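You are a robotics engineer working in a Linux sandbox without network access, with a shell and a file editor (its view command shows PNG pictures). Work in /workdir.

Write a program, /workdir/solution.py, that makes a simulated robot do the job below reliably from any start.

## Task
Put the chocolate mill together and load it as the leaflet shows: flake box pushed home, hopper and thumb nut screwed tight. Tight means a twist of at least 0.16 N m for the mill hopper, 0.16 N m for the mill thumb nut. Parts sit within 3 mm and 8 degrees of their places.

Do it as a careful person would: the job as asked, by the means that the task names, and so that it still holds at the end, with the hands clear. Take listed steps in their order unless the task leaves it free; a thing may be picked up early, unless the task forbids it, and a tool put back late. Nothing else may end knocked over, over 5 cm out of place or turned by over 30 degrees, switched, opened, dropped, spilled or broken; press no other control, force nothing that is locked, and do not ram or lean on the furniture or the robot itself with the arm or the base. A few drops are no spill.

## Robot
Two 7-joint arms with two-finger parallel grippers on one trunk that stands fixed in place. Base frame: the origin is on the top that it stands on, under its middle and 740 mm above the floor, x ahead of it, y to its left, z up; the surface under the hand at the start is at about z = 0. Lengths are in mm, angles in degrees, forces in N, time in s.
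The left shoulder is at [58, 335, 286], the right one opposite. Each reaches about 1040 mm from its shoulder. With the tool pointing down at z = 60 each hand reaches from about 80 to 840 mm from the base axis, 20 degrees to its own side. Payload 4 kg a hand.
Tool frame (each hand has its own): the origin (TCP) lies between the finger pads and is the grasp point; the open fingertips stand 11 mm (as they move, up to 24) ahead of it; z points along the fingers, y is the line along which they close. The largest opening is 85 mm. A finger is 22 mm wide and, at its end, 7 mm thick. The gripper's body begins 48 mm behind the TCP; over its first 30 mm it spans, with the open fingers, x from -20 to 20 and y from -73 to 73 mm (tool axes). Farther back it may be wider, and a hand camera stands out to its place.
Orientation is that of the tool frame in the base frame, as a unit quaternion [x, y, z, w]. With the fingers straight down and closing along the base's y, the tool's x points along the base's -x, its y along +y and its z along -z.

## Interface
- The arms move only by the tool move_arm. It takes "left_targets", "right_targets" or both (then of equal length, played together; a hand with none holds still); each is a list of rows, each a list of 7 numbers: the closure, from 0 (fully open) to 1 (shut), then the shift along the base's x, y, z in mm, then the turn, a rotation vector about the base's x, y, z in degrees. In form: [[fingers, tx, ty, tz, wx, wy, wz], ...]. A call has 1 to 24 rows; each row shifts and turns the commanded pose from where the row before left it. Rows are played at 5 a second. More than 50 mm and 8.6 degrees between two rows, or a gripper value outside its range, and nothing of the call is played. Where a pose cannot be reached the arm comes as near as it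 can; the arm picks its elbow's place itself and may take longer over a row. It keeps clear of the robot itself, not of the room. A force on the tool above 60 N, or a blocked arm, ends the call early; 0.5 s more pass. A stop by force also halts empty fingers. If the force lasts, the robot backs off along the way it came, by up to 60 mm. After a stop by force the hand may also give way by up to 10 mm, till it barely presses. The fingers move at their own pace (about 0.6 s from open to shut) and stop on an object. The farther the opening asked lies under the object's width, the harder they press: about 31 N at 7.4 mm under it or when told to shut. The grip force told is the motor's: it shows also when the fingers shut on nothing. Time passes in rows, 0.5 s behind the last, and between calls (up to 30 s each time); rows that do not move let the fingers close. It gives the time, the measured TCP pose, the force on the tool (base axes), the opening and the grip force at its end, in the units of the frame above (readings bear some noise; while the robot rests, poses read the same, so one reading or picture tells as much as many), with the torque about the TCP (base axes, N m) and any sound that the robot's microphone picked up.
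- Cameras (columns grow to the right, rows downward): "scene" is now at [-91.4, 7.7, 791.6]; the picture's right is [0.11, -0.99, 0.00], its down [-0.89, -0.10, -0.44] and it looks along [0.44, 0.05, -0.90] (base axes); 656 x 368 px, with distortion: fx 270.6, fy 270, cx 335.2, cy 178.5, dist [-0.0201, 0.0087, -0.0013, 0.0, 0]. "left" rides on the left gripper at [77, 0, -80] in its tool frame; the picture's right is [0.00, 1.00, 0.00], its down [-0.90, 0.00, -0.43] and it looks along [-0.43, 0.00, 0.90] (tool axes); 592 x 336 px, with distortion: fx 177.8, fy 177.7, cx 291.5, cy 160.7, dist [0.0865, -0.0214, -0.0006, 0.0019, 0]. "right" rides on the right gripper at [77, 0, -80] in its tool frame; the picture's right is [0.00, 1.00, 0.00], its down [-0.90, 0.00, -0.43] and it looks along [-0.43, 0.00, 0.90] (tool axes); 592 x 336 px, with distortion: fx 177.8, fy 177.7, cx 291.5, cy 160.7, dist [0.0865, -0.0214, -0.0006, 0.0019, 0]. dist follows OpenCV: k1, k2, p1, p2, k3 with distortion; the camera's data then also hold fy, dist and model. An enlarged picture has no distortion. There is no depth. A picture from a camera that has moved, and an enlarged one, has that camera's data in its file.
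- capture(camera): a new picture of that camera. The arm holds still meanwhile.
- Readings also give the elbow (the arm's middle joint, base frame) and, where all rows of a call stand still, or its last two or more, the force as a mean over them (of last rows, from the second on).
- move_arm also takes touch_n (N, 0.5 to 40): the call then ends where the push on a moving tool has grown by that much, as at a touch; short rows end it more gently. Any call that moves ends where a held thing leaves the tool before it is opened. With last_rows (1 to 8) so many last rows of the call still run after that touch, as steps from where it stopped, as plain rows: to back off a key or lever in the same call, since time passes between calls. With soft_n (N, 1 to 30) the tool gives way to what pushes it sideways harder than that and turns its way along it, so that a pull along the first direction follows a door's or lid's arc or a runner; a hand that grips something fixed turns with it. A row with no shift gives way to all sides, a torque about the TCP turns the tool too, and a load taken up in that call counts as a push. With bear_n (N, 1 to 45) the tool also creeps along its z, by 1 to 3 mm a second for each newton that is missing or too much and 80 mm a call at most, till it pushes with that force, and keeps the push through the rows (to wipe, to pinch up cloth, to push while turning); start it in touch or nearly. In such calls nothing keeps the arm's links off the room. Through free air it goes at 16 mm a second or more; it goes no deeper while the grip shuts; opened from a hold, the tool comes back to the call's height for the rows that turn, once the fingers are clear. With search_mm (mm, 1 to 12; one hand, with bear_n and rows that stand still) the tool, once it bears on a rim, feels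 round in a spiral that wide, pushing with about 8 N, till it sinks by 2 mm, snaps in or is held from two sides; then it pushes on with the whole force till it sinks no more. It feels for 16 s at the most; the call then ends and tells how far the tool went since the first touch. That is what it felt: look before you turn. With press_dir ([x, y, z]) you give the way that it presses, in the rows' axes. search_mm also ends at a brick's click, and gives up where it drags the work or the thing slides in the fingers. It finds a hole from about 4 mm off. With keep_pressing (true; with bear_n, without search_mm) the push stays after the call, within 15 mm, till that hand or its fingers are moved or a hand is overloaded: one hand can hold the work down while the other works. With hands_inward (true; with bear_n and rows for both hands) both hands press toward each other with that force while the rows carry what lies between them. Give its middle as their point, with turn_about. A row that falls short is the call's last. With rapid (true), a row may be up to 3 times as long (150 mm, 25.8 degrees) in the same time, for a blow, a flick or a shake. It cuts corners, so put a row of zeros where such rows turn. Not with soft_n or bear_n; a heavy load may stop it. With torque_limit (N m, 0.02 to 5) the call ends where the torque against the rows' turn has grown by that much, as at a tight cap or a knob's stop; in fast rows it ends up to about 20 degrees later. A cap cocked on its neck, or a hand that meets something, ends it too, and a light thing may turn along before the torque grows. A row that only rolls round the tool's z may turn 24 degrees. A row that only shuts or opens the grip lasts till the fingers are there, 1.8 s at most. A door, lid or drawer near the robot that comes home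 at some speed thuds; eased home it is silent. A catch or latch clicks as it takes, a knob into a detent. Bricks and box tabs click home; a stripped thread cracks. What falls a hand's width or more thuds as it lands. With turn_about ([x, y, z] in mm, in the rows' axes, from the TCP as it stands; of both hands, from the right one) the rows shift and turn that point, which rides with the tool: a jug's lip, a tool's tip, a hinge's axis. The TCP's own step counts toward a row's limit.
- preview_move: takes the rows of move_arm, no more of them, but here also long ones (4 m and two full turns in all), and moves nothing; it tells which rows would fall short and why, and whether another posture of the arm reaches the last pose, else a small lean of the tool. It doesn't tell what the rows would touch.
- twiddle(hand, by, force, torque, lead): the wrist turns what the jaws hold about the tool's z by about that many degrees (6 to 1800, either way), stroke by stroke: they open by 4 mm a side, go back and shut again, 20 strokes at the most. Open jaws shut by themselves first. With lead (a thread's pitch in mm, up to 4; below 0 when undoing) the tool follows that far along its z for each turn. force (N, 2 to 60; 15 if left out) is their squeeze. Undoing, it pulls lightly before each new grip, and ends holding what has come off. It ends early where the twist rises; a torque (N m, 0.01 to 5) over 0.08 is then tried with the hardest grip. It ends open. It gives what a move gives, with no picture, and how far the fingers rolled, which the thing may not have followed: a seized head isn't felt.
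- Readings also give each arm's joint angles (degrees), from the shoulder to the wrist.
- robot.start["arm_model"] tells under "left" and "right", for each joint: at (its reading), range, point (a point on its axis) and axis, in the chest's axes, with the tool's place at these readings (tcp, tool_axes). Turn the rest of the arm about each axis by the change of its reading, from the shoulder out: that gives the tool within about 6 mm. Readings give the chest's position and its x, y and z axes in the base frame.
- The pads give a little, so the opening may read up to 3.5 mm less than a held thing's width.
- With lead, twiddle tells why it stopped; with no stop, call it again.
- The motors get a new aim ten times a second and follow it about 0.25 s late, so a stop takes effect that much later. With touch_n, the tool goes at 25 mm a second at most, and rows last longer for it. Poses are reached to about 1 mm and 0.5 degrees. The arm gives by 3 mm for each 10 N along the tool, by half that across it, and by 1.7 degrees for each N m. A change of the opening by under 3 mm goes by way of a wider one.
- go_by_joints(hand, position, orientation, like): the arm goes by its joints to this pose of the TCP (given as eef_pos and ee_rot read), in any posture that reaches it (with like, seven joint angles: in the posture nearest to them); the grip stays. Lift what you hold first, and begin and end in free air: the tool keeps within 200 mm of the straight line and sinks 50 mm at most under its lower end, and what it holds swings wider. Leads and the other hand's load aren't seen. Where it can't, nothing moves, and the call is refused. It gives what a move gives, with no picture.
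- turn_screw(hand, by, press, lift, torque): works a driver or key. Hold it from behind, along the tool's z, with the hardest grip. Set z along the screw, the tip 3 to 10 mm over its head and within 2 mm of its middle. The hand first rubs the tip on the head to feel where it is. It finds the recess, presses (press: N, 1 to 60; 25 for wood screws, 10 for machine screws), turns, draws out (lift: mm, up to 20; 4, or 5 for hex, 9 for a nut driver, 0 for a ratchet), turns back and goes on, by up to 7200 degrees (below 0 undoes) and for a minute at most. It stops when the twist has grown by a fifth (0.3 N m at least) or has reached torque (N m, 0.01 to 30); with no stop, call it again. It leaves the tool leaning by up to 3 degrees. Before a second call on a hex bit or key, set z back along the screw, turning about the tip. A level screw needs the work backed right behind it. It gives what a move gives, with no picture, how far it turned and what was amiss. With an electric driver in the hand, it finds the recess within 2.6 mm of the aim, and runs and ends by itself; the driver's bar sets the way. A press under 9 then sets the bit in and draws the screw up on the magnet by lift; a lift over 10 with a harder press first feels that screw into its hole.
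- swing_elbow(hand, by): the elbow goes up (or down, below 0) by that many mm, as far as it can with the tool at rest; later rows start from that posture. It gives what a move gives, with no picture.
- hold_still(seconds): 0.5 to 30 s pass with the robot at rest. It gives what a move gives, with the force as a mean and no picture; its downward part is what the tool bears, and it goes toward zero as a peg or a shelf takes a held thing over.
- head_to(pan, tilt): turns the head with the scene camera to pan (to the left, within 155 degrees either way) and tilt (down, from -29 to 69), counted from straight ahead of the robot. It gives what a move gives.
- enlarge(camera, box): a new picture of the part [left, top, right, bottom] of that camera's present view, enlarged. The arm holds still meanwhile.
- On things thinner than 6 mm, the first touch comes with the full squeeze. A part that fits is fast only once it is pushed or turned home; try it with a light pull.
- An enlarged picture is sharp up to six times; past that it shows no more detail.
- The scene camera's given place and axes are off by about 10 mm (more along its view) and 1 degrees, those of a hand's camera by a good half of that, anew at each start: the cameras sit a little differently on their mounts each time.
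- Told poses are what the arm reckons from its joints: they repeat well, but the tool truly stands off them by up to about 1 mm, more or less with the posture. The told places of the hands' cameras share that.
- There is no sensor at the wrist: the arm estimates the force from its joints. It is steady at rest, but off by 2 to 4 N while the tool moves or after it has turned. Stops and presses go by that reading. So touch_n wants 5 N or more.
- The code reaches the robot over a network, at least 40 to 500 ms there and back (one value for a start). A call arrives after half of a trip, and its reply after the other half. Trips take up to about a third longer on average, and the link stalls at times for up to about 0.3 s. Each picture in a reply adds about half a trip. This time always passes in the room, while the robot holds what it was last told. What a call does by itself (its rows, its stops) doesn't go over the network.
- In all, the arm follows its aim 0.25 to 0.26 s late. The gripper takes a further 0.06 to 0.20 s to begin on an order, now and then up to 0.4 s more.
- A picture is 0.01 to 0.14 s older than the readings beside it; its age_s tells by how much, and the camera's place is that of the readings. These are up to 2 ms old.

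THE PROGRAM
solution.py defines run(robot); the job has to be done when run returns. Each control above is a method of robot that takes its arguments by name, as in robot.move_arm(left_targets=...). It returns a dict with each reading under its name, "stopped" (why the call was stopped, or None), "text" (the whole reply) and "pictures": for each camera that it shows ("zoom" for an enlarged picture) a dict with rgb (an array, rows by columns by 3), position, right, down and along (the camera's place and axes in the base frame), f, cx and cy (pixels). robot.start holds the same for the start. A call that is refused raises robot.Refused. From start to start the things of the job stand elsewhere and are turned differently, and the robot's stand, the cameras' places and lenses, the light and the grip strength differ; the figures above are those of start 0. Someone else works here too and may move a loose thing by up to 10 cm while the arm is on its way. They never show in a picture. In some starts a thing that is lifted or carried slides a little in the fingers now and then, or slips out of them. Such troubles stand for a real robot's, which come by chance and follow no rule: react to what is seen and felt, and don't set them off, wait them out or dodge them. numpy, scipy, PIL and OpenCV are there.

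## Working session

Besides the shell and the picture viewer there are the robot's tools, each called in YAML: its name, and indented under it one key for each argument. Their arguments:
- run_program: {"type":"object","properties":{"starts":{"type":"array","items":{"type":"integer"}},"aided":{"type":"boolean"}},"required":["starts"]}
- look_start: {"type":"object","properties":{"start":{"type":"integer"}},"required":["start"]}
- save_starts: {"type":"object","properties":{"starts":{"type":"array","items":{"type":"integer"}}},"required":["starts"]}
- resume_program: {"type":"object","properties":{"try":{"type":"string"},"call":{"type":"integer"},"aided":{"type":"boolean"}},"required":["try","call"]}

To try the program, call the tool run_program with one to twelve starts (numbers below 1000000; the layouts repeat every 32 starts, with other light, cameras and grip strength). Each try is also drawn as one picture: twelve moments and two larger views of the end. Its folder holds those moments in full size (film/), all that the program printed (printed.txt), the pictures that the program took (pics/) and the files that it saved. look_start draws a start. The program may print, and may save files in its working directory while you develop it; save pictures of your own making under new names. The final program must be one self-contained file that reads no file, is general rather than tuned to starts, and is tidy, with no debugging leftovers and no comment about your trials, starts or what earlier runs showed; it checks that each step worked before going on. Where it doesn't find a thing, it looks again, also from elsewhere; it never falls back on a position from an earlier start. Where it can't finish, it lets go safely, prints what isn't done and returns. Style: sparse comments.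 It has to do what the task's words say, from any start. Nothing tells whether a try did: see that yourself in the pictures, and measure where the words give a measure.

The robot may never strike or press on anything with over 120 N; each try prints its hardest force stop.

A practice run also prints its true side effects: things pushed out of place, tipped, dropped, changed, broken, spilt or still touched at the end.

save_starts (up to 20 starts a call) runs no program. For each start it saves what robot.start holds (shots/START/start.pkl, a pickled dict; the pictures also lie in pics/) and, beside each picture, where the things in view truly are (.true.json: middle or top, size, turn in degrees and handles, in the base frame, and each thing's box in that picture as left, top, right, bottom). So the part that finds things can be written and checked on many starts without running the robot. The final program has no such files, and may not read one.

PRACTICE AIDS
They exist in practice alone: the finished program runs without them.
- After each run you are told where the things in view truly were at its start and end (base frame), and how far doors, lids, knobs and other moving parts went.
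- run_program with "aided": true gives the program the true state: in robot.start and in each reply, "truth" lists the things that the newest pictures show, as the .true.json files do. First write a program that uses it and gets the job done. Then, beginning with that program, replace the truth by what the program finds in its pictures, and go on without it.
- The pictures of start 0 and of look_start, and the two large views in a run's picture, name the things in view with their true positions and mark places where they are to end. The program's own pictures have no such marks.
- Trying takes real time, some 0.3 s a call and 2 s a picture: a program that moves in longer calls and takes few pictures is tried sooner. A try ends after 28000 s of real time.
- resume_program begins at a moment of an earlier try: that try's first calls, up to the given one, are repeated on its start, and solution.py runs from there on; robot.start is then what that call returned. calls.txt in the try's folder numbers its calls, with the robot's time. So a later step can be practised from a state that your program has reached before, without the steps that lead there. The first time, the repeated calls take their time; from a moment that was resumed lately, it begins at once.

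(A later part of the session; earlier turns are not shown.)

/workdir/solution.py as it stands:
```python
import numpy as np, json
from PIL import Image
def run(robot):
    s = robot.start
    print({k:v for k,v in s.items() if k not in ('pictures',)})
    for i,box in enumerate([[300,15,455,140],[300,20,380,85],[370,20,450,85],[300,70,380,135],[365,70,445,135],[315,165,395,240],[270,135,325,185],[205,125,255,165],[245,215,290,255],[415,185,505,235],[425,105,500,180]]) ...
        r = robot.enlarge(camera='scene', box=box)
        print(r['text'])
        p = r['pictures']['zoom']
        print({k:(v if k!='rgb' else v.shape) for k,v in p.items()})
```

View /workdir/tmp/a.png

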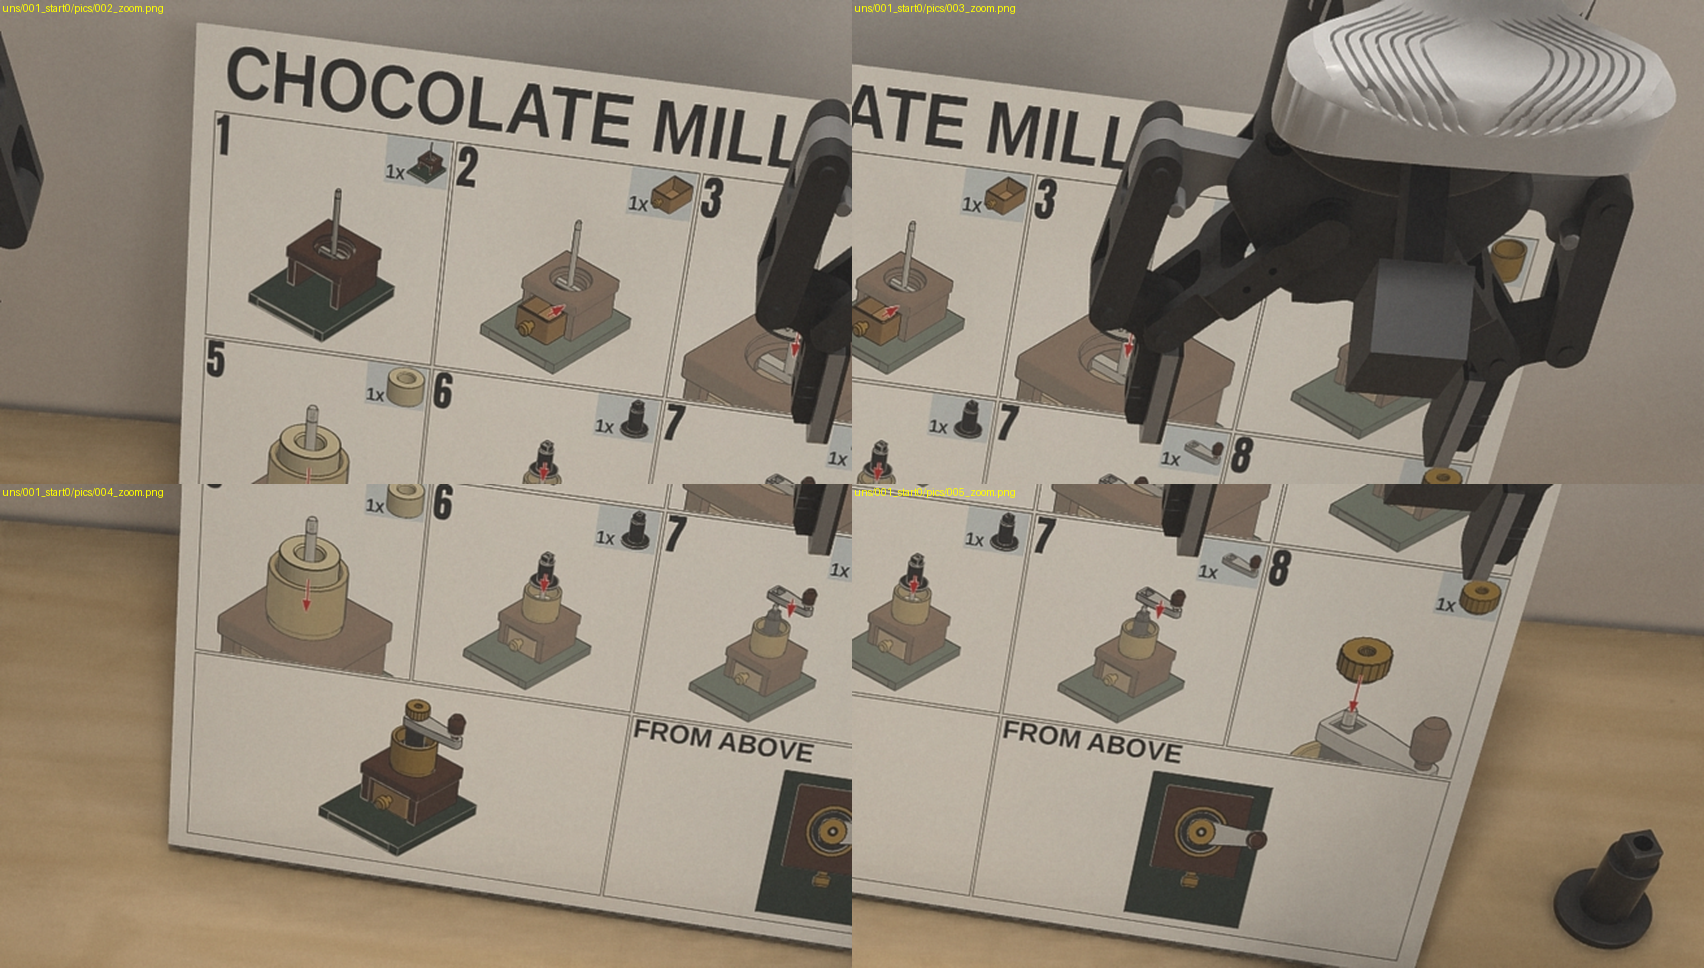

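View /workdir/tmp/b.png

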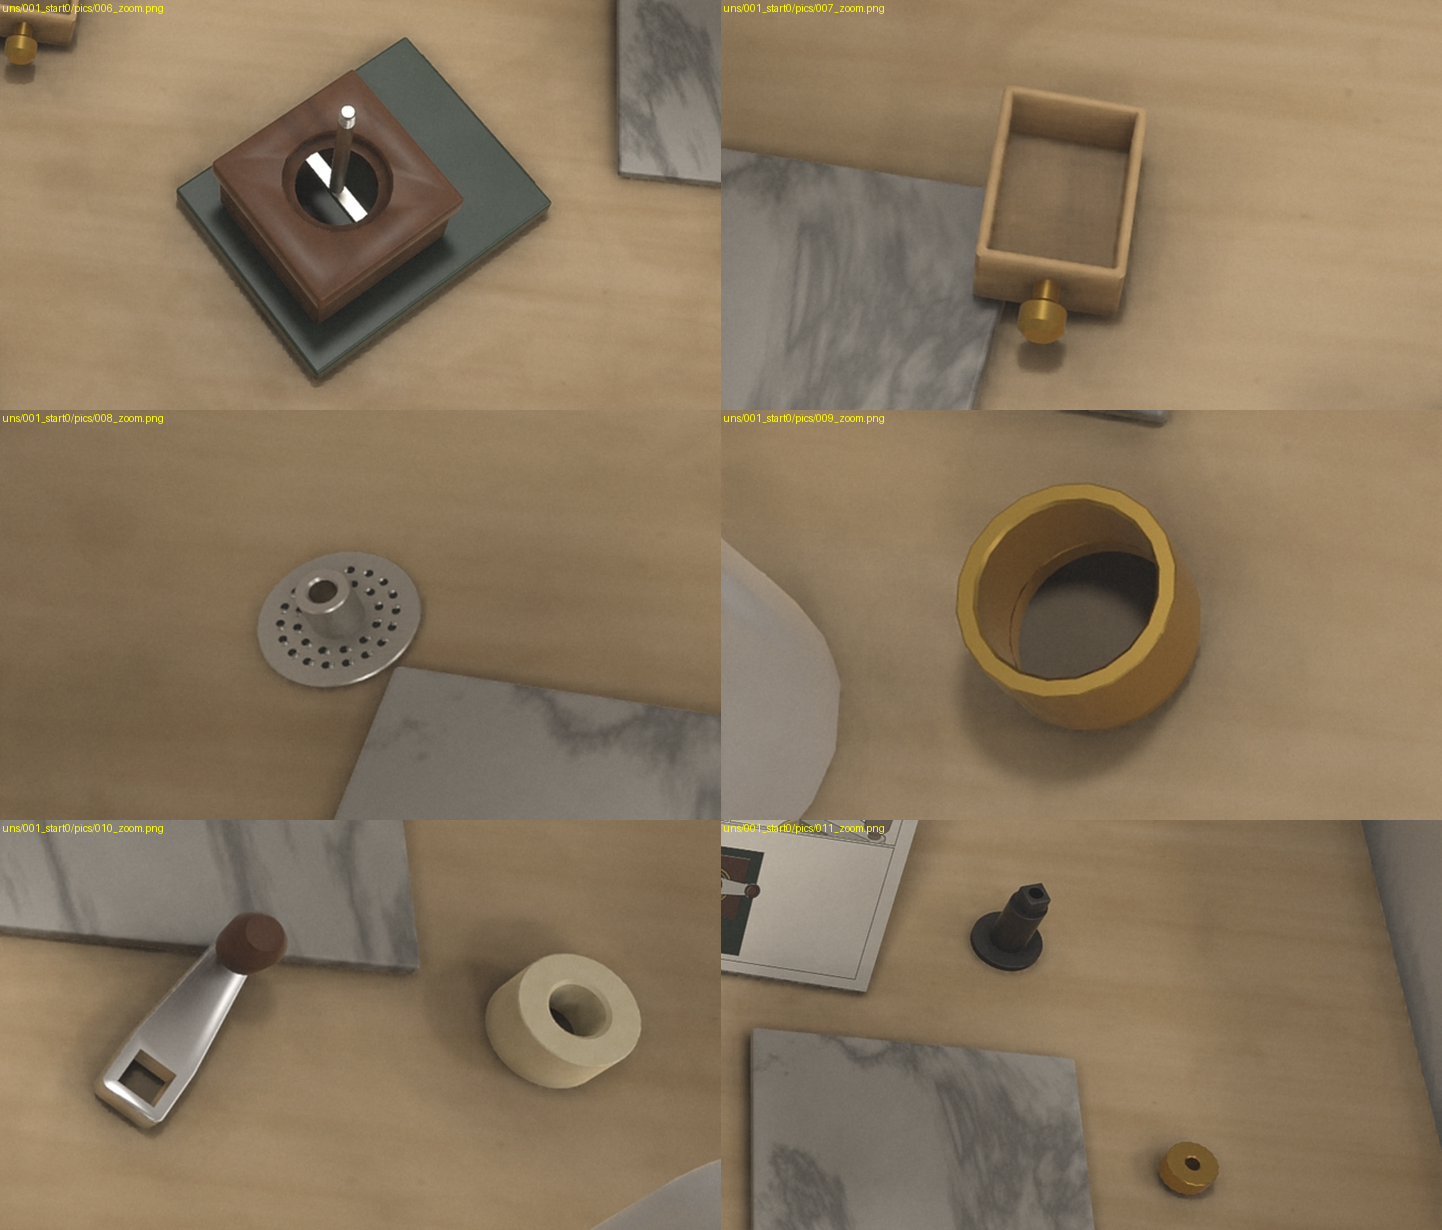

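View /workdir/tmp/c.png

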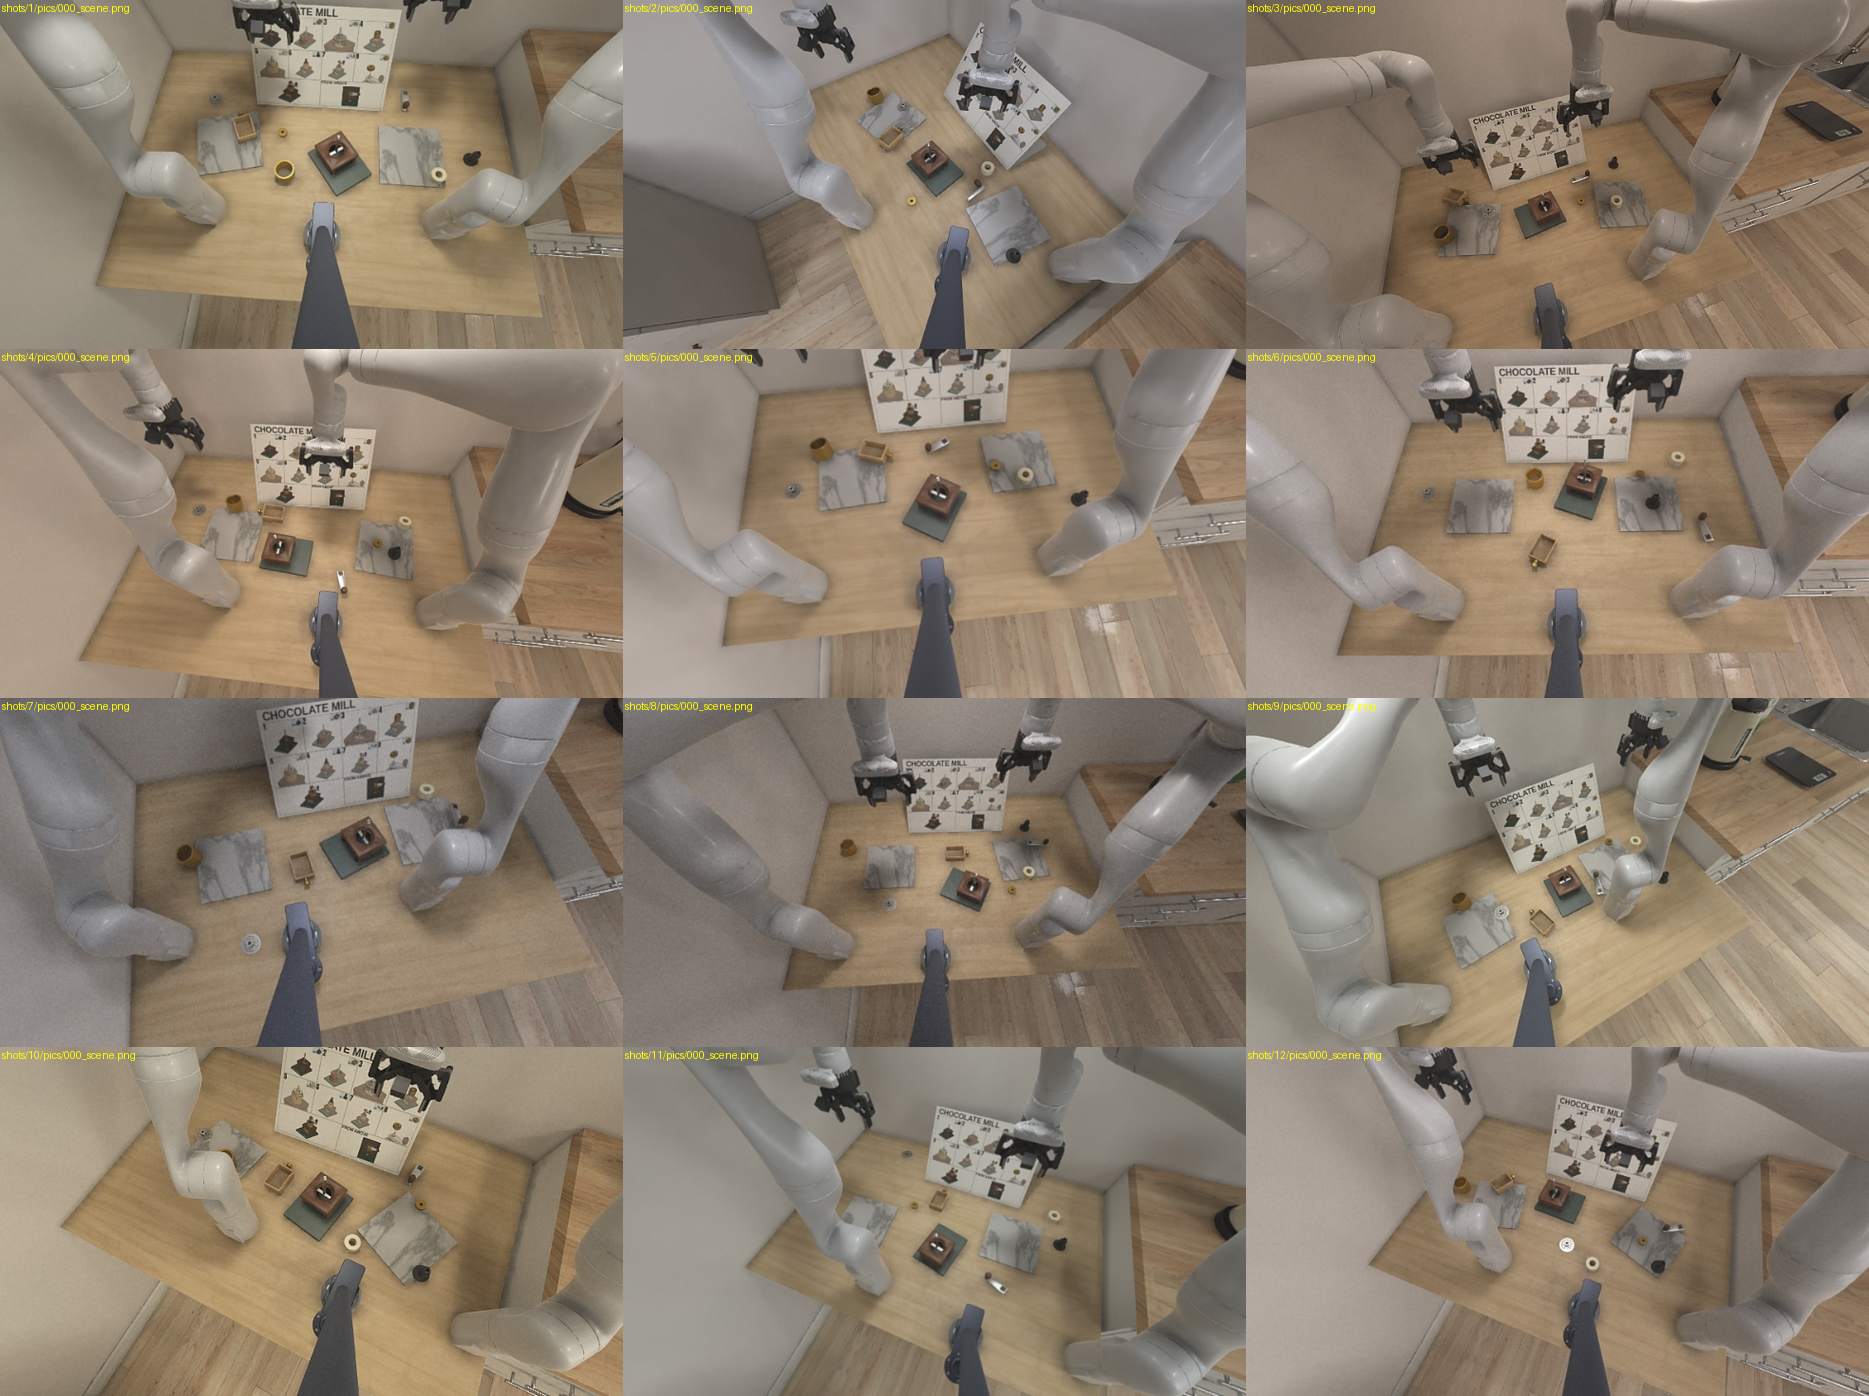

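```bash
cd /workdir && cat > tools/tab.py <<'EOF'
import json,glob,pickle,numpy as np
T={}
for s in range(16):
    d={}
    for f in glob.glob(f'shots/{s}/pics/*.true.json'):
        for t in json.load(open(f))['things']:
            d[t['name']]=t
    T[s]=d
names=sorted({n for d in T.values() for n in d})
for n in names:
    print(n)
    for s in T:
        t=T[s].get(n)
        if t: print('  ',s,[int(v) for v in t['centre']],[int(v) for v in t['size']],t['yaw'],t.get('tilt'),t.get('foot_top_z'),{k:v for k,v in t.items() if k not in('name','centre','size','yaw','tilt','foot_top_z','box')})
for s in T:
    st=pickle.load(open(f'shots/{s}/start.pkl','rb'))
    p=st['pictures']
    print(s,st['head pan, tilt'],st['left_eef_pos'],st['right_eef_pos'],p['scene']['position'],p['scene']['f'],p['scene']['rgb'].shape,p['left']['f'],p['left']['rgb'].shape, st['chest position'])
EOF
python3 tools/tab.py
```

```text
chocolate mill base
   0 [234, -21, 77] [130, 165, 153] 42.0 0 [0.0, 153.0] {}
   1 [224, -40, 77] [130, 165, 153] -54.0 0 [0.0, 153.0] {}
   2 [279, 129, 77] [130, 165, 153] -35.0 0 [0.0, 153.0] {}
   3 [337, -44, 77] [130, 165, 153] -171.0 0 [0.0, 153.0] {}
   4 [208, 152, 77] [130, 165, 153] -4.0 0 [0.0, 153.0] {}
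   5 [243, -23, 77] [130, 165, 153] -122.0 0 [0.0, 153.0] {}
   6 [407, -52, 77] [130, 165, 153] -111.0 0 [0.0, 153.0] {}
   7 [227, -196, 77] [130, 165, 153] -162.0 0 [0.0, 153.0] {}
   8 [246, -129, 77] [130, 165, 153] 152.0 0 [0.0, 153.0] {}
   9 [196, -204, 77] [130, 165, 153] -90.0 0 [0.0, 153.0] {}
   10 [203, 157, 77] [130, 165, 153] -102.0 0 [0.0, 153.0] {}
   11 [244, 172, 77] [130, 165, 153] 77.0 0 [0.0, 153.0] {}
   12 [344, 207, 77] [130, 165, 153] -3.0 0 [0.0, 153.0] {}
   13 [215, -45, 77] [130, 165, 153] -9.0 0 [0.0, 153.0] {}
   14 [257, -109, 77] [130, 165, 153] -15.0 0 [0.0, 153.0] {}
   15 [288, -116, 77] [130, 165, 153] 1.0 0 [0.0, 153.0] {}
chocolate mill leaflet
   0 [616, -34, 133] [420, 193, 265] -94.0 0 [0.0, 265.0] {}
   1 [522, 33, 133] [420, 193, 265] -90.0 0 [0.0, 265.0] {}
   2 [549, -37, 133] [420, 193, 265] -134.0 0 [0.0, 265.0] {}
   3 [618, -90, 133] [420, 193, 265] -85.0 0 [0.0, 265.0] {}
   4 [513, 96, 133] [420, 193, 265] -88.0 0 [0.0, 265.0] {}
   5 [627, -74, 133] [420, 193, 265] -90.0 0 [0.0, 265.0] {}
   6 [631, -7, 133] [420, 193, 265] -90.0 0 [0.0, 265.0] {}
   7 [471, -202, 133] [420, 193, 265] -90.0 0 [0.0, 265.0] {}
   8 [627, -116, 133] [420, 193, 265] -92.0 0 [0.0, 265.0] {}
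   9 [454, -269, 133] [420, 193, 265] -89.0 0 [0.0, 265.0] {}
   10 [490, 198, 133] [420, 193, 265] -88.0 0 [0.0, 265.0] {}
   11 [623, 146, 133] [420, 193, 265] -91.0 0 [0.0, 265.0] {}
   12 [562, 108, 133] [420, 193, 265] -90.0 0 [0.0, 265.0] {}
   13 [624, -176, 133] [420, 193, 265] -90.0 0 [0.0, 265.0] {}
   14 [624, -177, 133] [420, 193, 265] -90.0 0 [0.0, 265.0] {}
   15 [573, -70, 133] [420, 193, 265] -89.0 0 [0.0, 265.0] {}
grating disc
   0 [394, 427, 9] [54, 51, 18] 24.0 0 [0.0, 18.0] {}
   1 [436, 389, 9] [54, 51, 18] -151.0 0 [0.0, 18.0] {}
   2 [520, 322, 17] [54, 51, 18] -55.0 0 [8.0, 26.0] {}
   3 [407, 139, 17] [54, 51, 18] 138.0 0 [8.0, 26.0] {}
   4 [358, 528, 9] [54, 51, 18] -147.0 0 [0.0, 18.0] {}
   5 [350, 397, 9] [54, 51, 18] 72.0 0 [0.0, 18.0] {}
   6 [418, 457, 9] [54, 51, 18] -69.0 0 [0.0, 18.0] {}
   7 [15, 136, 9] [54, 51, 18] -179.0 0 [0.0, 18.0] {}
   8 [201, 167, 9] [54, 51, 18] 68.0 0 [0.0, 18.0] {}
   9 [234, 49, 17] [54, 51, 18] 169.0 0 [8.0, 26.0] {}
   10 [270, 596, 17] [54, 51, 18] -1.0 0 [8.0, 26.0] {}
   11 [649, 502, 9] [54, 51, 18] 54.0 0 [0.0, 18.0] {}
   12 [191, 124, 9] [54, 51, 18] 78.0 0 [0.0, 18.0] {}
   13 [363, -111, 9] [54, 51, 18] -15.0 0 [0.0, 18.0] {}
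   14 [413, -86, 9] [54, 51, 18] 132.0 0 [0.0, 18.0] {}
   15 [173, 302, 17] [54, 51, 18] -54.0 0 [8.0, 26.0] {}
marble crank board
   0 [368, -264, 4] [200, 200, 8] -90.0 0 [0.0, 8.0] {}
   1 [268, -264, 4] [200, 200, 8] -90.0 0 [0.0, 8.0] {}
   2 [145, -144, 4] [200, 200, 8] -142.0 0 [0.0, 8.0] {}
   3 [296, -366, 4] [200, 200, 8] -103.0 0 [0.0, 8.0] {}
   4 [268, -194, 4] [200, 200, 8] -96.0 0 [0.0, 8.0] {}
   5 [380, -295, 4] [200, 200, 8] -88.0 0 [0.0, 8.0] {}
   6 [368, -264, 4] [200, 200, 8] -90.0 0 [0.0, 8.0] {}
   7 [249, -421, 4] [200, 200, 8] -90.0 0 [0.0, 8.0] {}
   8 [379, -376, 4] [200, 200, 8] -86.0 0 [0.0, 8.0] {}
   9 [218, -414, 4] [200, 200, 8] -90.0 0 [0.0, 8.0] {}
   10 [230, -103, 4] [200, 200, 8] -117.0 0 [0.0, 8.0] {}
   11 [368, -64, 4] [200, 200, 8] -90.0 0 [0.0, 8.0] {}
   12 [309, -150, 4] [200, 200, 8] -112.0 0 [0.0, 8.0] {}
   13 [387, -343, 4] [200, 200, 8] -79.0 0 [0.0, 8.0] {}
   14 [258, -342, 4] [200, 200, 8] -100.0 0 [0.0, 8.0] {}
   15 [354, -359, 4] [200, 200, 8] -88.0 0 [0.0, 8.0] {}
marble disc board
   0 [269, 306, 4] [200, 200, 8] -93.0 0 [0.0, 8.0] {}
   1 [277, 312, 4] [200, 200, 8] -77.0 0 [0.0, 8.0] {}
   2 [453, 352, 4] [200, 200, 8] -119.0 0 [0.0, 8.0] {}
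   3 [358, 208, 4] [200, 200, 8] -104.0 0 [0.0, 8.0] {}
   4 [269, 368, 4] [200, 200, 8] -91.0 0 [0.0, 8.0] {}
   5 [377, 219, 4] [200, 200, 8] -87.0 0 [0.0, 8.0] {}
   6 [368, 271, 4] [200, 200, 8] -90.0 0 [0.0, 8.0] {}
   8 [368, 171, 4] [200, 200, 8] -90.0 0 [0.0, 8.0] {}
   10 [230, 505, 4] [200, 200, 8] -102.0 0 [0.0, 8.0] {}
   11 [248, 491, 4] [200, 200, 8] -86.0 0 [0.0, 8.0] {}
   12 [256, 437, 4] [200, 200, 8] -77.0 0 [0.0, 8.0] {}
   13 [368, 171, 4] [200, 200, 8] -90.0 0 [0.0, 8.0] {}
   14 [397, 197, 4] [200, 200, 8] -93.0 0 [0.0, 8.0] {}
   15 [240, 211, 4] [200, 200, 8] -96.0 0 [0.0, 8.0] {}
mill crank
   0 [233, -270, 26] [85, 26, 43] -33.0 6 [0.0, 52.0] {}
   1 [471, -254, 22] [85, 26, 43] 174.0 0 [0.0, 43.0] {}
   2 [229, -16, 13] [85, 26, 43] -36.0 86 [-5.0, 31.0] {}
   3 [456, -249, 22] [85, 26, 43] -87.0 0 [0.0, 43.0] {}
   4 [130, -44, 22] [85, 26, 43] -169.0 0 [0.0, 43.0] {}
   5 [456, -50, 22] [85, 26, 43] 119.0 0 [0.0, 43.0] {}
   6 [272, -422, 22] [85, 26, 43] 10.0 0 [0.0, 43.0] {}
   7 [274, -533, 27] [85, 26, 43] 169.0 17 [0.0, 54.0] {}
   8 [439, -460, 30] [85, 26, 43] -100.0 0 [8.0, 51.0] {}
   9 [166, -318, 30] [85, 26, 43] -17.0 0 [8.0, 51.0] {}
   10 [426, -60, 22] [85, 26, 43] 168.0 0 [0.0, 43.0] {}
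   11 [189, -44, 22] [85, 26, 43] 72.0 0 [0.0, 43.0] {}
   12 [378, -218, 30] [85, 26, 43] 122.0 0 [8.0, 51.0] {}
   13 [512, -496, 22] [85, 26, 43] -176.0 0 [0.0, 43.0] {}
   14 [291, -209, 13] [85, 26, 43] -7.0 86 [-5.0, 31.0] {}
   15 [435, -443, 30] [85, 26, 43] 27.0 0 [8.0, 51.0] {}
mill flake box
   0 [342, 184, 23] [57, 100, 35] -88.0 11 [0.0, 46.0] {}
   1 [328, 267, 26] [57, 100, 35] 113.0 0 [8.0, 43.0] {}
   2 [366, 312, 26] [57, 100, 35] 66.0 0 [8.0, 43.0] {}
   3 [499, 251, 23] [57, 100, 35] -34.0 7 [0.0, 45.0] {}
   4 [362, 239, 23] [57, 100, 35] 180.0 6 [0.0, 46.0] {}
   5 [440, 136, 26] [57, 100, 35] -20.0 0 [8.0, 43.0] {}
   6 [200, 72, 18] [57, 100, 35] -117.0 0 [0.0, 35.0] {}
   7 [187, -35, 18] [57, 100, 35] -84.0 0 [0.0, 35.0] {}
   8 [406, -110, 18] [57, 100, 35] -1.0 0 [0.0, 35.0] {}
   9 [141, -63, 18] [57, 100, 35] 109.0 0 [0.0, 35.0] {}
   10 [239, 299, 18] [57, 100, 35] 84.0 0 [0.0, 35.0] {}
   11 [446, 252, 18] [57, 100, 35] 87.0 0 [0.0, 35.0] {}
   12 [346, 449, 26] [57, 100, 35] 60.0 0 [8.0, 43.0] {}
   13 [517, 293, 18] [57, 100, 35] -56.0 0 [0.0, 35.0] {}
   14 [354, 278, 26] [57, 100, 35] -90.0 0 [8.0, 43.0] {}
   15 [199, 131, 26] [57, 100, 35] -137.0 0 [8.0, 43.0] {}
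mill hopper
   0 [100, 217, 24] [59, 59, 48] 73.0 0 [0.0, 48.0] {}
   1 [180, 121, 24] [59, 59, 48] 100.0 0 [0.0, 48.0] {}
   2 [533, 443, 29] [59, 59, 48] 71.0 11 [-1.0, 59.0] {}
   3 [348, 297, 32] [59, 59, 48] 79.0 0 [8.0, 56.0] {}
   4 [384, 382, 29] [59, 59, 48] 36.0 12 [-3.0, 62.0] {}
   5 [469, 305, 31] [59, 59, 48] 152.0 16 [-4.0, 65.0] {}
   6 [454, 100, 24] [59, 59, 48] -10.0 0 [0.0, 48.0] {}
   7 [288, 273, 30] [59, 59, 48] -173.0 15 [-1.0, 61.0] {}
   8 [455, 347, 24] [59, 59, 48] -71.0 0 [0.0, 48.0] {}
   9 [331, 162, 30] [59, 59, 48] -11.0 14 [-2.0, 61.0] {}
   10 [207, 467, 32] [59, 59, 48] 104.0 0 [8.0, 56.0] {}
   11 [163, 563, 32] [59, 59, 48] 125.0 0 [8.0, 56.0] {}
   12 [274, 601, 24] [59, 59, 48] 55.0 0 [0.0, 48.0] {}
   13 [202, 204, 24] [59, 59, 48] -43.0 0 [0.0, 48.0] {}
   14 [473, 153, 32] [59, 59, 48] -104.0 0 [8.0, 56.0] {}
   15 [464, 310, 24] [59, 59, 48] -177.0 0 [0.0, 48.0] {}
mill press plate
   0 [559, -331, 26] [46, 43, 51] -71.0 0 [0.0, 51.0] {}
   1 [268, -453, 26] [46, 43, 51] -86.0 0 [0.0, 51.0] {}
   2 [49, -175, 34] [46, 43, 51] -128.0 0 [8.0, 59.0] {}
   3 [487, -417, 26] [46, 43, 51] 92.0 0 [0.0, 51.0] {}
   4 [249, -223, 34] [46, 43, 51] -78.0 0 [8.0, 59.0] {}
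   5 [227, -448, 26] [46, 43, 51] 130.0 0 [0.0, 51.0] {}
   6 [362, -278, 34] [46, 43, 51] 88.0 0 [8.0, 59.0] {}
   8 [539, -435, 26] [46, 43, 51] -114.0 0 [0.0, 51.0] {}
   9 [71, -561, 26] [46, 43, 51] 1.0 0 [0.0, 51.0] {}
   10 [146, -171, 34] [46, 43, 51] -54.0 0 [8.0, 59.0] {}
   11 [414, -233, 26] [46, 43, 51] -126.0 0 [0.0, 51.0] {}
   12 [218, -195, 34] [46, 43, 51] -116.0 0 [8.0, 59.0] {}
   14 [255, -387, 34] [46, 43, 51] 149.0 0 [8.0, 59.0] {}
   15 [262, -325, 34] [46, 43, 51] 118.0 0 [8.0, 59.0] {}
mill thumb nut
   0 [394, -423, 8] [30, 30, 16] -73.0 0 [0.0, 16.0] {}
   1 [319, 145, 8] [30, 30, 16] 107.0 0 [0.0, 16.0] {}
   2 [143, 174, 8] [30, 30, 16] -116.0 0 [0.0, 16.0] {}
   3 [348, -214, 8] [30, 30, 16] -9.0 0 [0.0, 16.0] {}
   4 [279, -164, 16] [30, 30, 16] 172.0 0 [8.0, 24.0] {}
   5 [358, -218, 16] [30, 30, 16] 57.0 0 [8.0, 24.0] {}
   6 [477, -252, 12] [30, 30, 16] -109.0 31 [-5.0, 29.0] {}
   8 [230, -308, 8] [30, 30, 16] 49.0 0 [0.0, 16.0] {}
   9 [312, -464, 16] [30, 30, 16] 18.0 0 [8.0, 24.0] {}
   10 [332, -105, 16] [30, 30, 16] -11.0 0 [8.0, 24.0] {}
   11 [383, 340, 8] [30, 30, 16] -119.0 0 [0.0, 16.0] {}
   12 [291, -126, 16] [30, 30, 16] -8.0 0 [8.0, 24.0] {}
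   13 [282, -319, 16] [30, 30, 16] -134.0 0 [8.0, 24.0] {}
   14 [462, -307, 8] [30, 30, 16] 135.0 0 [0.0, 16.0] {}
   15 [393, 13, 8] [30, 30, 16] -178.0 0 [0.0, 16.0] {}
white chocolate wheel
   0 [250, -412, 13] [45, 43, 26] -40.0 0 [0.0, 26.0] {}
   1 [199, -335, 21] [45, 43, 26] 10.0 0 [8.0, 34.0] {}
   2 [321, -51, 13] [45, 43, 26] 17.0 0 [0.0, 26.0] {}
   3 [300, -342, 21] [45, 43, 26] 161.0 0 [8.0, 34.0] {}
   4 [375, -266, 18] [45, 43, 26] 7.0 14 [-1.0, 37.0] {}
   5 [312, -298, 21] [45, 43, 26] 135.0 0 [8.0, 34.0] {}
   6 [536, -387, 13] [45, 43, 26] 170.0 0 [0.0, 26.0] {}
   7 [371, -463, 17] [45, 43, 26] -75.0 11 [-1.0, 35.0] {}
   8 [297, -385, 21] [45, 43, 26] -12.0 0 [8.0, 34.0] {}
   9 [262, -565, 13] [45, 43, 26] -30.0 0 [0.0, 26.0] {}
   10 [142, 28, 13] [45, 43, 26] 85.0 0 [0.0, 26.0] {}
   11 [525, -194, 13] [45, 43, 26] -136.0 0 [0.0, 26.0] {}
   12 [149, 18, 13] [45, 43, 26] 161.0 0 [0.0, 26.0] {}
   13 [285, -180, 13] [45, 43, 26] -9.0 0 [0.0, 26.0] {}
   14 [422, -400, 13] [45, 43, 26] 59.0 0 [0.0, 26.0] {}
   15 [175, -26, 13] [45, 43, 26] 33.0 0 [0.0, 26.0] {}
0 [6.4, 63.7] [395.0, 234.4, 362.9] [445.1, -118.8, 317.3] [-91.4   7.7 791.6] 270.6 (368, 656, 3) 177.8 (336, 592, 3) [0.1, 0.0, 285.8]
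1 [4.4, 68.0] [432.2, 156.1, 282.6] [494.7, -224.7, 314.5] [-97.7   4.8 786.7] 293.4 (368, 656, 3) 177.8 (336, 592, 3) [-0.1, -0.0, 285.8]
2 [13.1, 64.3] [444.9, 470.9, 287.6] [377.1, 4.4, 270.3] [-93.8  15.5 790.9] 260.6 (368, 656, 3) 177.8 (336, 592, 3) [0.0, -0.0, 285.7]
3 [-17.3, 51.4] [430.2, 161.8, 264.4] [405.7, -218.3, 353.3] [-78.7 -25.3 808.3] 247.4 (368, 656, 3) 177.8 (336, 592, 3) [0.0, 0.1, 285.9]
4 [5.6, 59.6] [416.7, 468.5, 286.0] [374.7, 39.9, 267.0] [-85.7   7.3 796.7] 248.8 (368, 656, 3) 177.8 (336, 592, 3) [0.0, -0.1, 285.9]
5 [-6.4, 68.0] [471.9, 270.9, 351.9] [448.5, -101.0, 317.2] [-97.8  -7.  786.7] 313.4 (368, 656, 3) 177.8 (336, 592, 3) [-0.2, 0.0, 285.9]
6 [-0.8, 63.3] [409.9, 208.1, 304.9] [428.7, -167.2, 339.9] [-90.4  -1.  792.2] 292.7 (368, 656, 3) 177.8 (336, 592, 3) [0.2, -0.1, 285.7]
7 [-10.9, 69.3] [457.2, -49.7, 368.1] [474.5, -574.6, 313.8] [-100.6  -11.4  785.3] 307.4 (368, 656, 3) 177.8 (336, 592, 3) [0.0, -0.2, 285.9]
8 [-2.7, 61.5] [363.3, 100.6, 366.9] [466.8, -278.0, 344.2] [-87.9  -3.4 794.4] 233.9 (368, 656, 3) 177.8 (336, 592, 3) [0.0, -0.2, 285.8]
9 [-28.0, 60.7] [452.1, -79.4, 360.7] [391.0, -557.9, 330.1] [-95.4 -34.4 795.4] 238.0 (368, 656, 3) 177.8 (336, 592, 3) [-0.0, 0.1, 285.7]
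10 [25.3, 68.8] [422.6, 622.5, 320.2] [371.9, 56.9, 319.5] [-104.5   26.2  785.9] 305.6 (368, 656, 3) 177.8 (336, 592, 3) [0.2, 0.1, 285.8]
11 [20.5, 58.2] [385.4, 494.5, 361.3] [376.4, 3.0, 354.4] [-88.2  26.9 798.8] 244.2 (368, 656, 3) 177.8 (336, 592, 3) [0.0, 0.1, 285.8]
12 [20.1, 62.1] [414.4, 586.2, 321.4] [375.6, 22.9, 278.4] [-93.   24.4 793.6] 249.9 (368, 656, 3) 177.8 (336, 592, 3) [0.1, -0.0, 286.0]
13 [-18.1, 60.4] [542.3, 36.3, 308.9] [439.2, -453.9, 305.6] [-90.1 -22.8 795.8] 287.3 (368, 656, 3) 177.8 (336, 592, 3) [-0.1, -0.1, 285.9]
14 [-9.1, 61.7] [458.7, 33.9, 367.5] [353.7, -293.3, 348.0] [-89.1 -11.4 794. ] 311.1 (368, 656, 3) 177.8 (336, 592, 3) [-0.1, -0.2, 285.8]
15 [-16.5, 59.0] [424.0, 177.2, 332.2] [429.3, -164.7, 259.4] [-87.6 -21.5 797.5] 303.7 (368, 656, 3) 177.8 (336, 592, 3) [0.1, 0.2, 285.9]
```

```bash
cd /workdir && python3 -c "
import cv2,scipy,numpy,PIL;print(cv2.__version__,scipy.__version__,numpy.__version__,PIL.__version__)
import importlib
for m in ['torch','sklearn','matplotlib','numba','skimage']:
    print(m, importlib.util.find_spec(m) is not None)
"; which gcc g++ cc; cat > tools/explib.py <<'EOF'
import numpy as np, pickle, time
from scipy.spatial.transform import Rotation as Rot
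DOWN = np.diag([-1.,1.,-1.])
def Rz(a): return Rot.from_euler('z',a,degrees=True).as_matrix()
def Ry(a): return Rot.from_euler('y',a,degrees=True).as_matrix()
def Rx(a): return Rot.from_euler('x',a,degrees=True).as_matrix()
def tool(yaw,pitch=0): return Rz(yaw)@DOWN@Ry(pitch)
CAM=np.array([77,0,-80.]); ALONG=np.array([-0.43,0,0.9028])
class B:
    def __init__(s,robot):
        s.r=robot; s.last=robot.start; s.grip={h:0. for h in('left','right')}; s.truth={}; s.log=[]
        s.note(robot.start)
    def note(s,r):
        if 'left_eef_pos' in r: s.last=r
        for t in r.get('truth',[]) or []: s.truth[t['name']]=t
        return r
    def pose(s,h): return np.array(s.last[h+'_eef_pos']),Rot.from_quat(s.last[h+'_ee_rot']).as_matrix()
    def show(s,h,tag=''):
        r=s.last
        print(tag,'t',r['clock'],r[h+'_eef_pos'],'F',r[h+'_wrist_force'],'M',r[h+'_moment'],'w',r[h+'_grip_width'],r[h+'_grasp_force'],'J',r[h+'_joint angles'],'E',r[h+'_elbow'],'stop',r['stopped'])
        ex=[l for l in r['text'].split('\n') if not l.startswith(('clock','left_','right_','chest','head'))]
        if ex: print('    ',ex)
    def move(s,h,p=None,R=None,g=None,step=45,ang=8,tail=0,**k):
        p0,R0=s.pose(h)
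        p=p0 if p is None else np.array(p,float); R=R0 if R is None else R
        if g is not None: s.grip[h]=g
        w=Rot.from_matrix(R@R0.T).as_rotvec(degrees=True)
        n=int(max(1,np.ceil(np.linalg.norm(p-p0)/step),np.ceil(np.linalg.norm(w)/ang)))
        rows=[[s.grip[h],*((p-p0)/n),*(w/n)]]*n+[[s.grip[h],0,0,0,0,0,0]]*tail
        rows=[[float(v) for v in r] for r in rows]
        for i in range(0,len(rows),24):
            r=s.note(s.r.move_arm(**{h+'_targets':rows[i:i+24]},**k))
            if r['stopped']: break
        return r
    def goto(s,h,p,R,**k):
        return s.note(s.r.go_by_joints(hand=h,position=[float(v) for v in p],orientation=[float(v) for v in Rot.from_matrix(R).as_quat()],**k))
    def zoom(s,h,P,rad,tag=''):
        p,R=s.pose(h); q=R.T@(np.array(P)-p)-CAM
        x,y,z=q[1],q@np.array([-0.9028,0,-0.43]),q@ALONG
        a,b=x/z,y/z; r2=a*a+b*b; d=1+0.0865*r2-0.0214*r2*r2
        u,v=291.5+177.8*a*d,160.7+177.7*b*d; k=max(28,rad/z*177.8)
        box=[int(max(0,u-k*1.76)),int(max(0,v-k)),int(min(592,u+k*1.76)),int(min(336,v+k))]
        r=s.note(s.r.enlarge(camera=h,box=box))
        s.log.append(dict(tag=tag,hand=h,p=p,R=R,pic=r['pictures']['zoom'],truth=r.get('truth'),box=box,w=s.last[h+'_grip_width']))
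        return r
    def cap(s,h,tag=''):
        r=s.note(s.r.capture(camera=h))
        p,R=s.pose(h) if h!='scene' else (None,None)
        s.log.append(dict(tag=tag,hand=h,p=p,R=R,pic=r['pictures'][h],truth=r.get('truth')))
        return r
    def szoom(s,P,rad,tag=''):
        c=s.scene if hasattr(s,'scene') else s.cap('scene')['pictures']['scene']
        s.scene=c
        q=np.array(P)-c['position']; z=q@c['along']; u=c['cx']+c['f']*(q@c['right'])/z; v=c['cy']+c['f']*(q@c['down'])/z
        k=max(31,rad/z*c['f'])
        r=s.note(s.r.enlarge(camera='scene',box=[int(max(0,u-k*1.76)),int(max(0,v-k)),int(min(656,u+k*1.76)),int(min(368,v+k))]))
        s.log.append(dict(tag=tag,hand='scene',pic=r['pictures']['zoom'],truth=r.get('truth')))
        return r
    def view(s,h,P,dist,yaw,pitch):
        R=tool(yaw,pitch); p=np.array(P)-R@(CAM+ALONG*dist)
        return p,R
    def save(s,name='log.pkl'): pickle.dump(s.log,open(name,'wb'))
EOF
cat > tmp/e.py <<'EOF'
def run(robot):
    b=B(robot)
    t=time.time()
    r=b.move('right',[400,-400,330]); print(r['text'],r['pictures'].keys(),time.time()-t)
    b.move('left',[380,330,330]); b.show('left')
    for box in ([300,20,380,85],[370,25,450,90],[300,65,380,130],[365,70,445,135]):
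        r=robot.enlarge(camera='scene',box=box)
    print(r.keys(),time.time()-t)
    for yaw in (60,120,180):
        b.move('right',[380,-250,300],tool(yaw,0)); b.show('right',yaw)
    for yaw in (60,120,180):
        b.move('left',[380,330,300],tool(-yaw,0)); b.show('left',-yaw)
    b.cap('scene')
    print(robot.preview_move(right_targets=[[0,0,0,0,0,0,200]]))
    print(time.time()-t)
    b.save()
EOF
cat tools/explib.py tmp/e.py > solution.py
```

```text
4.12.0 1.16.1 2.3.5 12.3.0
torch False
sklearn False
matplotlib False
numba False
skimage Falsewhich: no gcc in (/usr/local/sbin:/usr/local/bin:/usr/sbin:/usr/bin:/sbin:/bin)
which: no g++ in (/usr/local/sbin:/usr/local/bin:/usr/sbin:/usr/bin:/sbin:/bin)
which: no cc in (/usr/local/sbin:/usr/local/bin:/usr/sbin:/usr/bin:/sbin:/bin)
```

run_program:
  starts: [0]
  aided: true

```text
start 0: the program ran to its end; ended at 14 s after 14 calls; force stops 0; side effects: none; picture: runs/003_start0/film.png
truly, at the start (base frame, mm): chocolate mill base middle [234.0, -21.0, 77.0], turned 42.0 degrees; mill flake box middle [342.0, 184.0, 23.0], turned -88.0 degrees; grating disc middle [394.0, 427.0, 9.0], turned 24.0 degrees; white chocolate wheel middle [250.0, -412.0, 13.0], turned -40.0 degrees; mill press plate middle [559.0, -331.0, 26.0], turned -71.0 degrees; mill crank middle [233.0, -270.0, 26.0], turned -33.0 degrees; mill hopper middle [100.0, 217.0, 24.0], turned 73.0 degrees; mill thumb nut middle [394.0, -423.0, 8.0], turned -73.0 degrees; chocolate mill leaflet middle [616.0, -34.0, 133.0], turned -94.0 degrees; marble crank board middle [368.0, -264.0, 4.0], turned -90.0 degrees; marble disc board middle [269.0, 306.0, 4.0], turned -93.0 degrees
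truly, at the end (base frame, mm): chocolate mill base middle [234.0, -21.0, 77.0], turned 42.0 degrees; mill flake box middle [342.0, 184.0, 23.0], turned -88.0 degrees; grating disc middle [394.0, 427.0, 9.0], turned 24.0 degrees; white chocolate wheel middle [250.0, -412.0, 13.0], turned -40.0 degrees; mill press plate middle [559.0, -331.0, 26.0], turned -71.0 degrees; mill crank middle [233.0, -270.0, 26.0], turned -33.0 degrees; mill hopper middle [100.0, 217.0, 24.0], turned 73.0 degrees; mill thumb nut middle [394.0, -423.0, 8.0], turned -73.0 degrees; marble crank board middle [368.0, -264.0, 4.0], turned -90.0 degrees; marble disc board middle [269.0, 306.0, 4.0], turned -93.0 degrees; chocolate mill leaflet middle [616.0, -34.0, 133.0], turned -94.0 degrees
.3, 36.1, 88.2, 175.3] E [158.0, 537.0, 638.9] stop stopped in row 2 (left hand): the arm was blocked (upper arm on something outside); the commanded pose is now the measured one
     ["left joints allow a turn about the tool's z of: [30.0, -360.0]", 'the left upper arm leant on something, up to 43 N', 'hardest press of base, trunk or arm so far: 41 N', 'stops so far: 3', 'stopped in row 2 (left hand): the arm was blocked (upper arm on something outside); the commanded pose is now the measured one']
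{'stopped': None, 'text': 'right hand would fall short: row 1 (row 1: joint 6, 7 at its end (1 is at the shoulder); short by 1.0 mm and 200.0 degrees; another posture of the arm reaches the last pose)', 'right hand would fall short': 'row 1 (row 1: joint 6, 7 at its end (1 is at the shoulder); short by 1.0 mm and 200.0 degrees; another posture of the arm reaches the last pose)', 'truth': [{'name': 'chocolate mill base', 'centre': [234.0, -21.0, 77.0], 'size': [130.0, 165.0, 153.0], 'yaw': 42.0, 'tilt': 0, 'foot_top_z': [0.0, 153.0]}, {'name': 'mill flake box', 'centre': [342.0, 184.0, 23.0], 'size': [57.0, 100.0, 35.0], 'yaw': -88.0, 'tilt': 11, 'foot_top_z': [0.0, 46.0]}, {'name': 'grating disc', 'centre': [394.0, 427.0, 9.0], 'size': [54.0, 51.0, 18.0], 'yaw': 24.0, 'tilt': 0, 'foot_top_z': [0.0, 18.0]}, {'name': 'white chocolate wheel', 'centre': [250.0, -412.0, 13.0], 'size': [45.0, 43.0, 26.0], 'yaw': -40.0, 'tilt': 0, 'foot_top_z': [0.0, 26.0]}, {'name': 'mill press plate', 'centre': [559.0, -331.0, 26.0], 'size': [46.0, 43.0, 51.0], 'yaw': -71.0, 'tilt': 0, 'foot_top_z': [0.0, 51.0]}, {'name': 'mill crank', 'centre': [233.0, -270.0, 26.0], 'size': [85.0, 26.0, 43.0], 'yaw': -33.0, 'tilt': 6, 'foot_top_z': [0.0, 52.0]}, {'name': 'mill hopper', 'centre': [100.0, 217.0, 24.0], 'size': [59.0, 59.0, 48.0], 'yaw': 73.0, 'tilt': 0, 'foot_top_z': [0.0, 48.0]}, {'name': 'mill thumb nut', 'centre': [394.0, -423.0, 8.0], 'size': [30.0, 30.0, 16.0], 'yaw': -73.0, 'tilt': 0, 'foot_top_z': [0.0, 16.0]}, {'name': 'marble crank board', 'centre': [368.0, -264.0, 4.0], 'size': [200.0, 200.0, 8.0], 'yaw': -90.0, 'tilt': 0, 'foot_top_z': [0.0, 8.0]}, {'name': 'marble disc board', 'centre': [269.0, 306.0, 4.0], 'size': [200.0, 200.0, 8.0], 'yaw': -93.0, 'tilt': 0, 'foot_top_z': [0.0,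 8.0]}, {'name': 'chocolate mill leaflet', 'centre': [616.0, -34.0, 133.0], 'size': [420.0, 193.0, 265.0], 'yaw': -94.0, 'tilt': 0, 'foot_top_z': [0.0, 265.0]}], 'pictures': {}}
11.5084388256073
```

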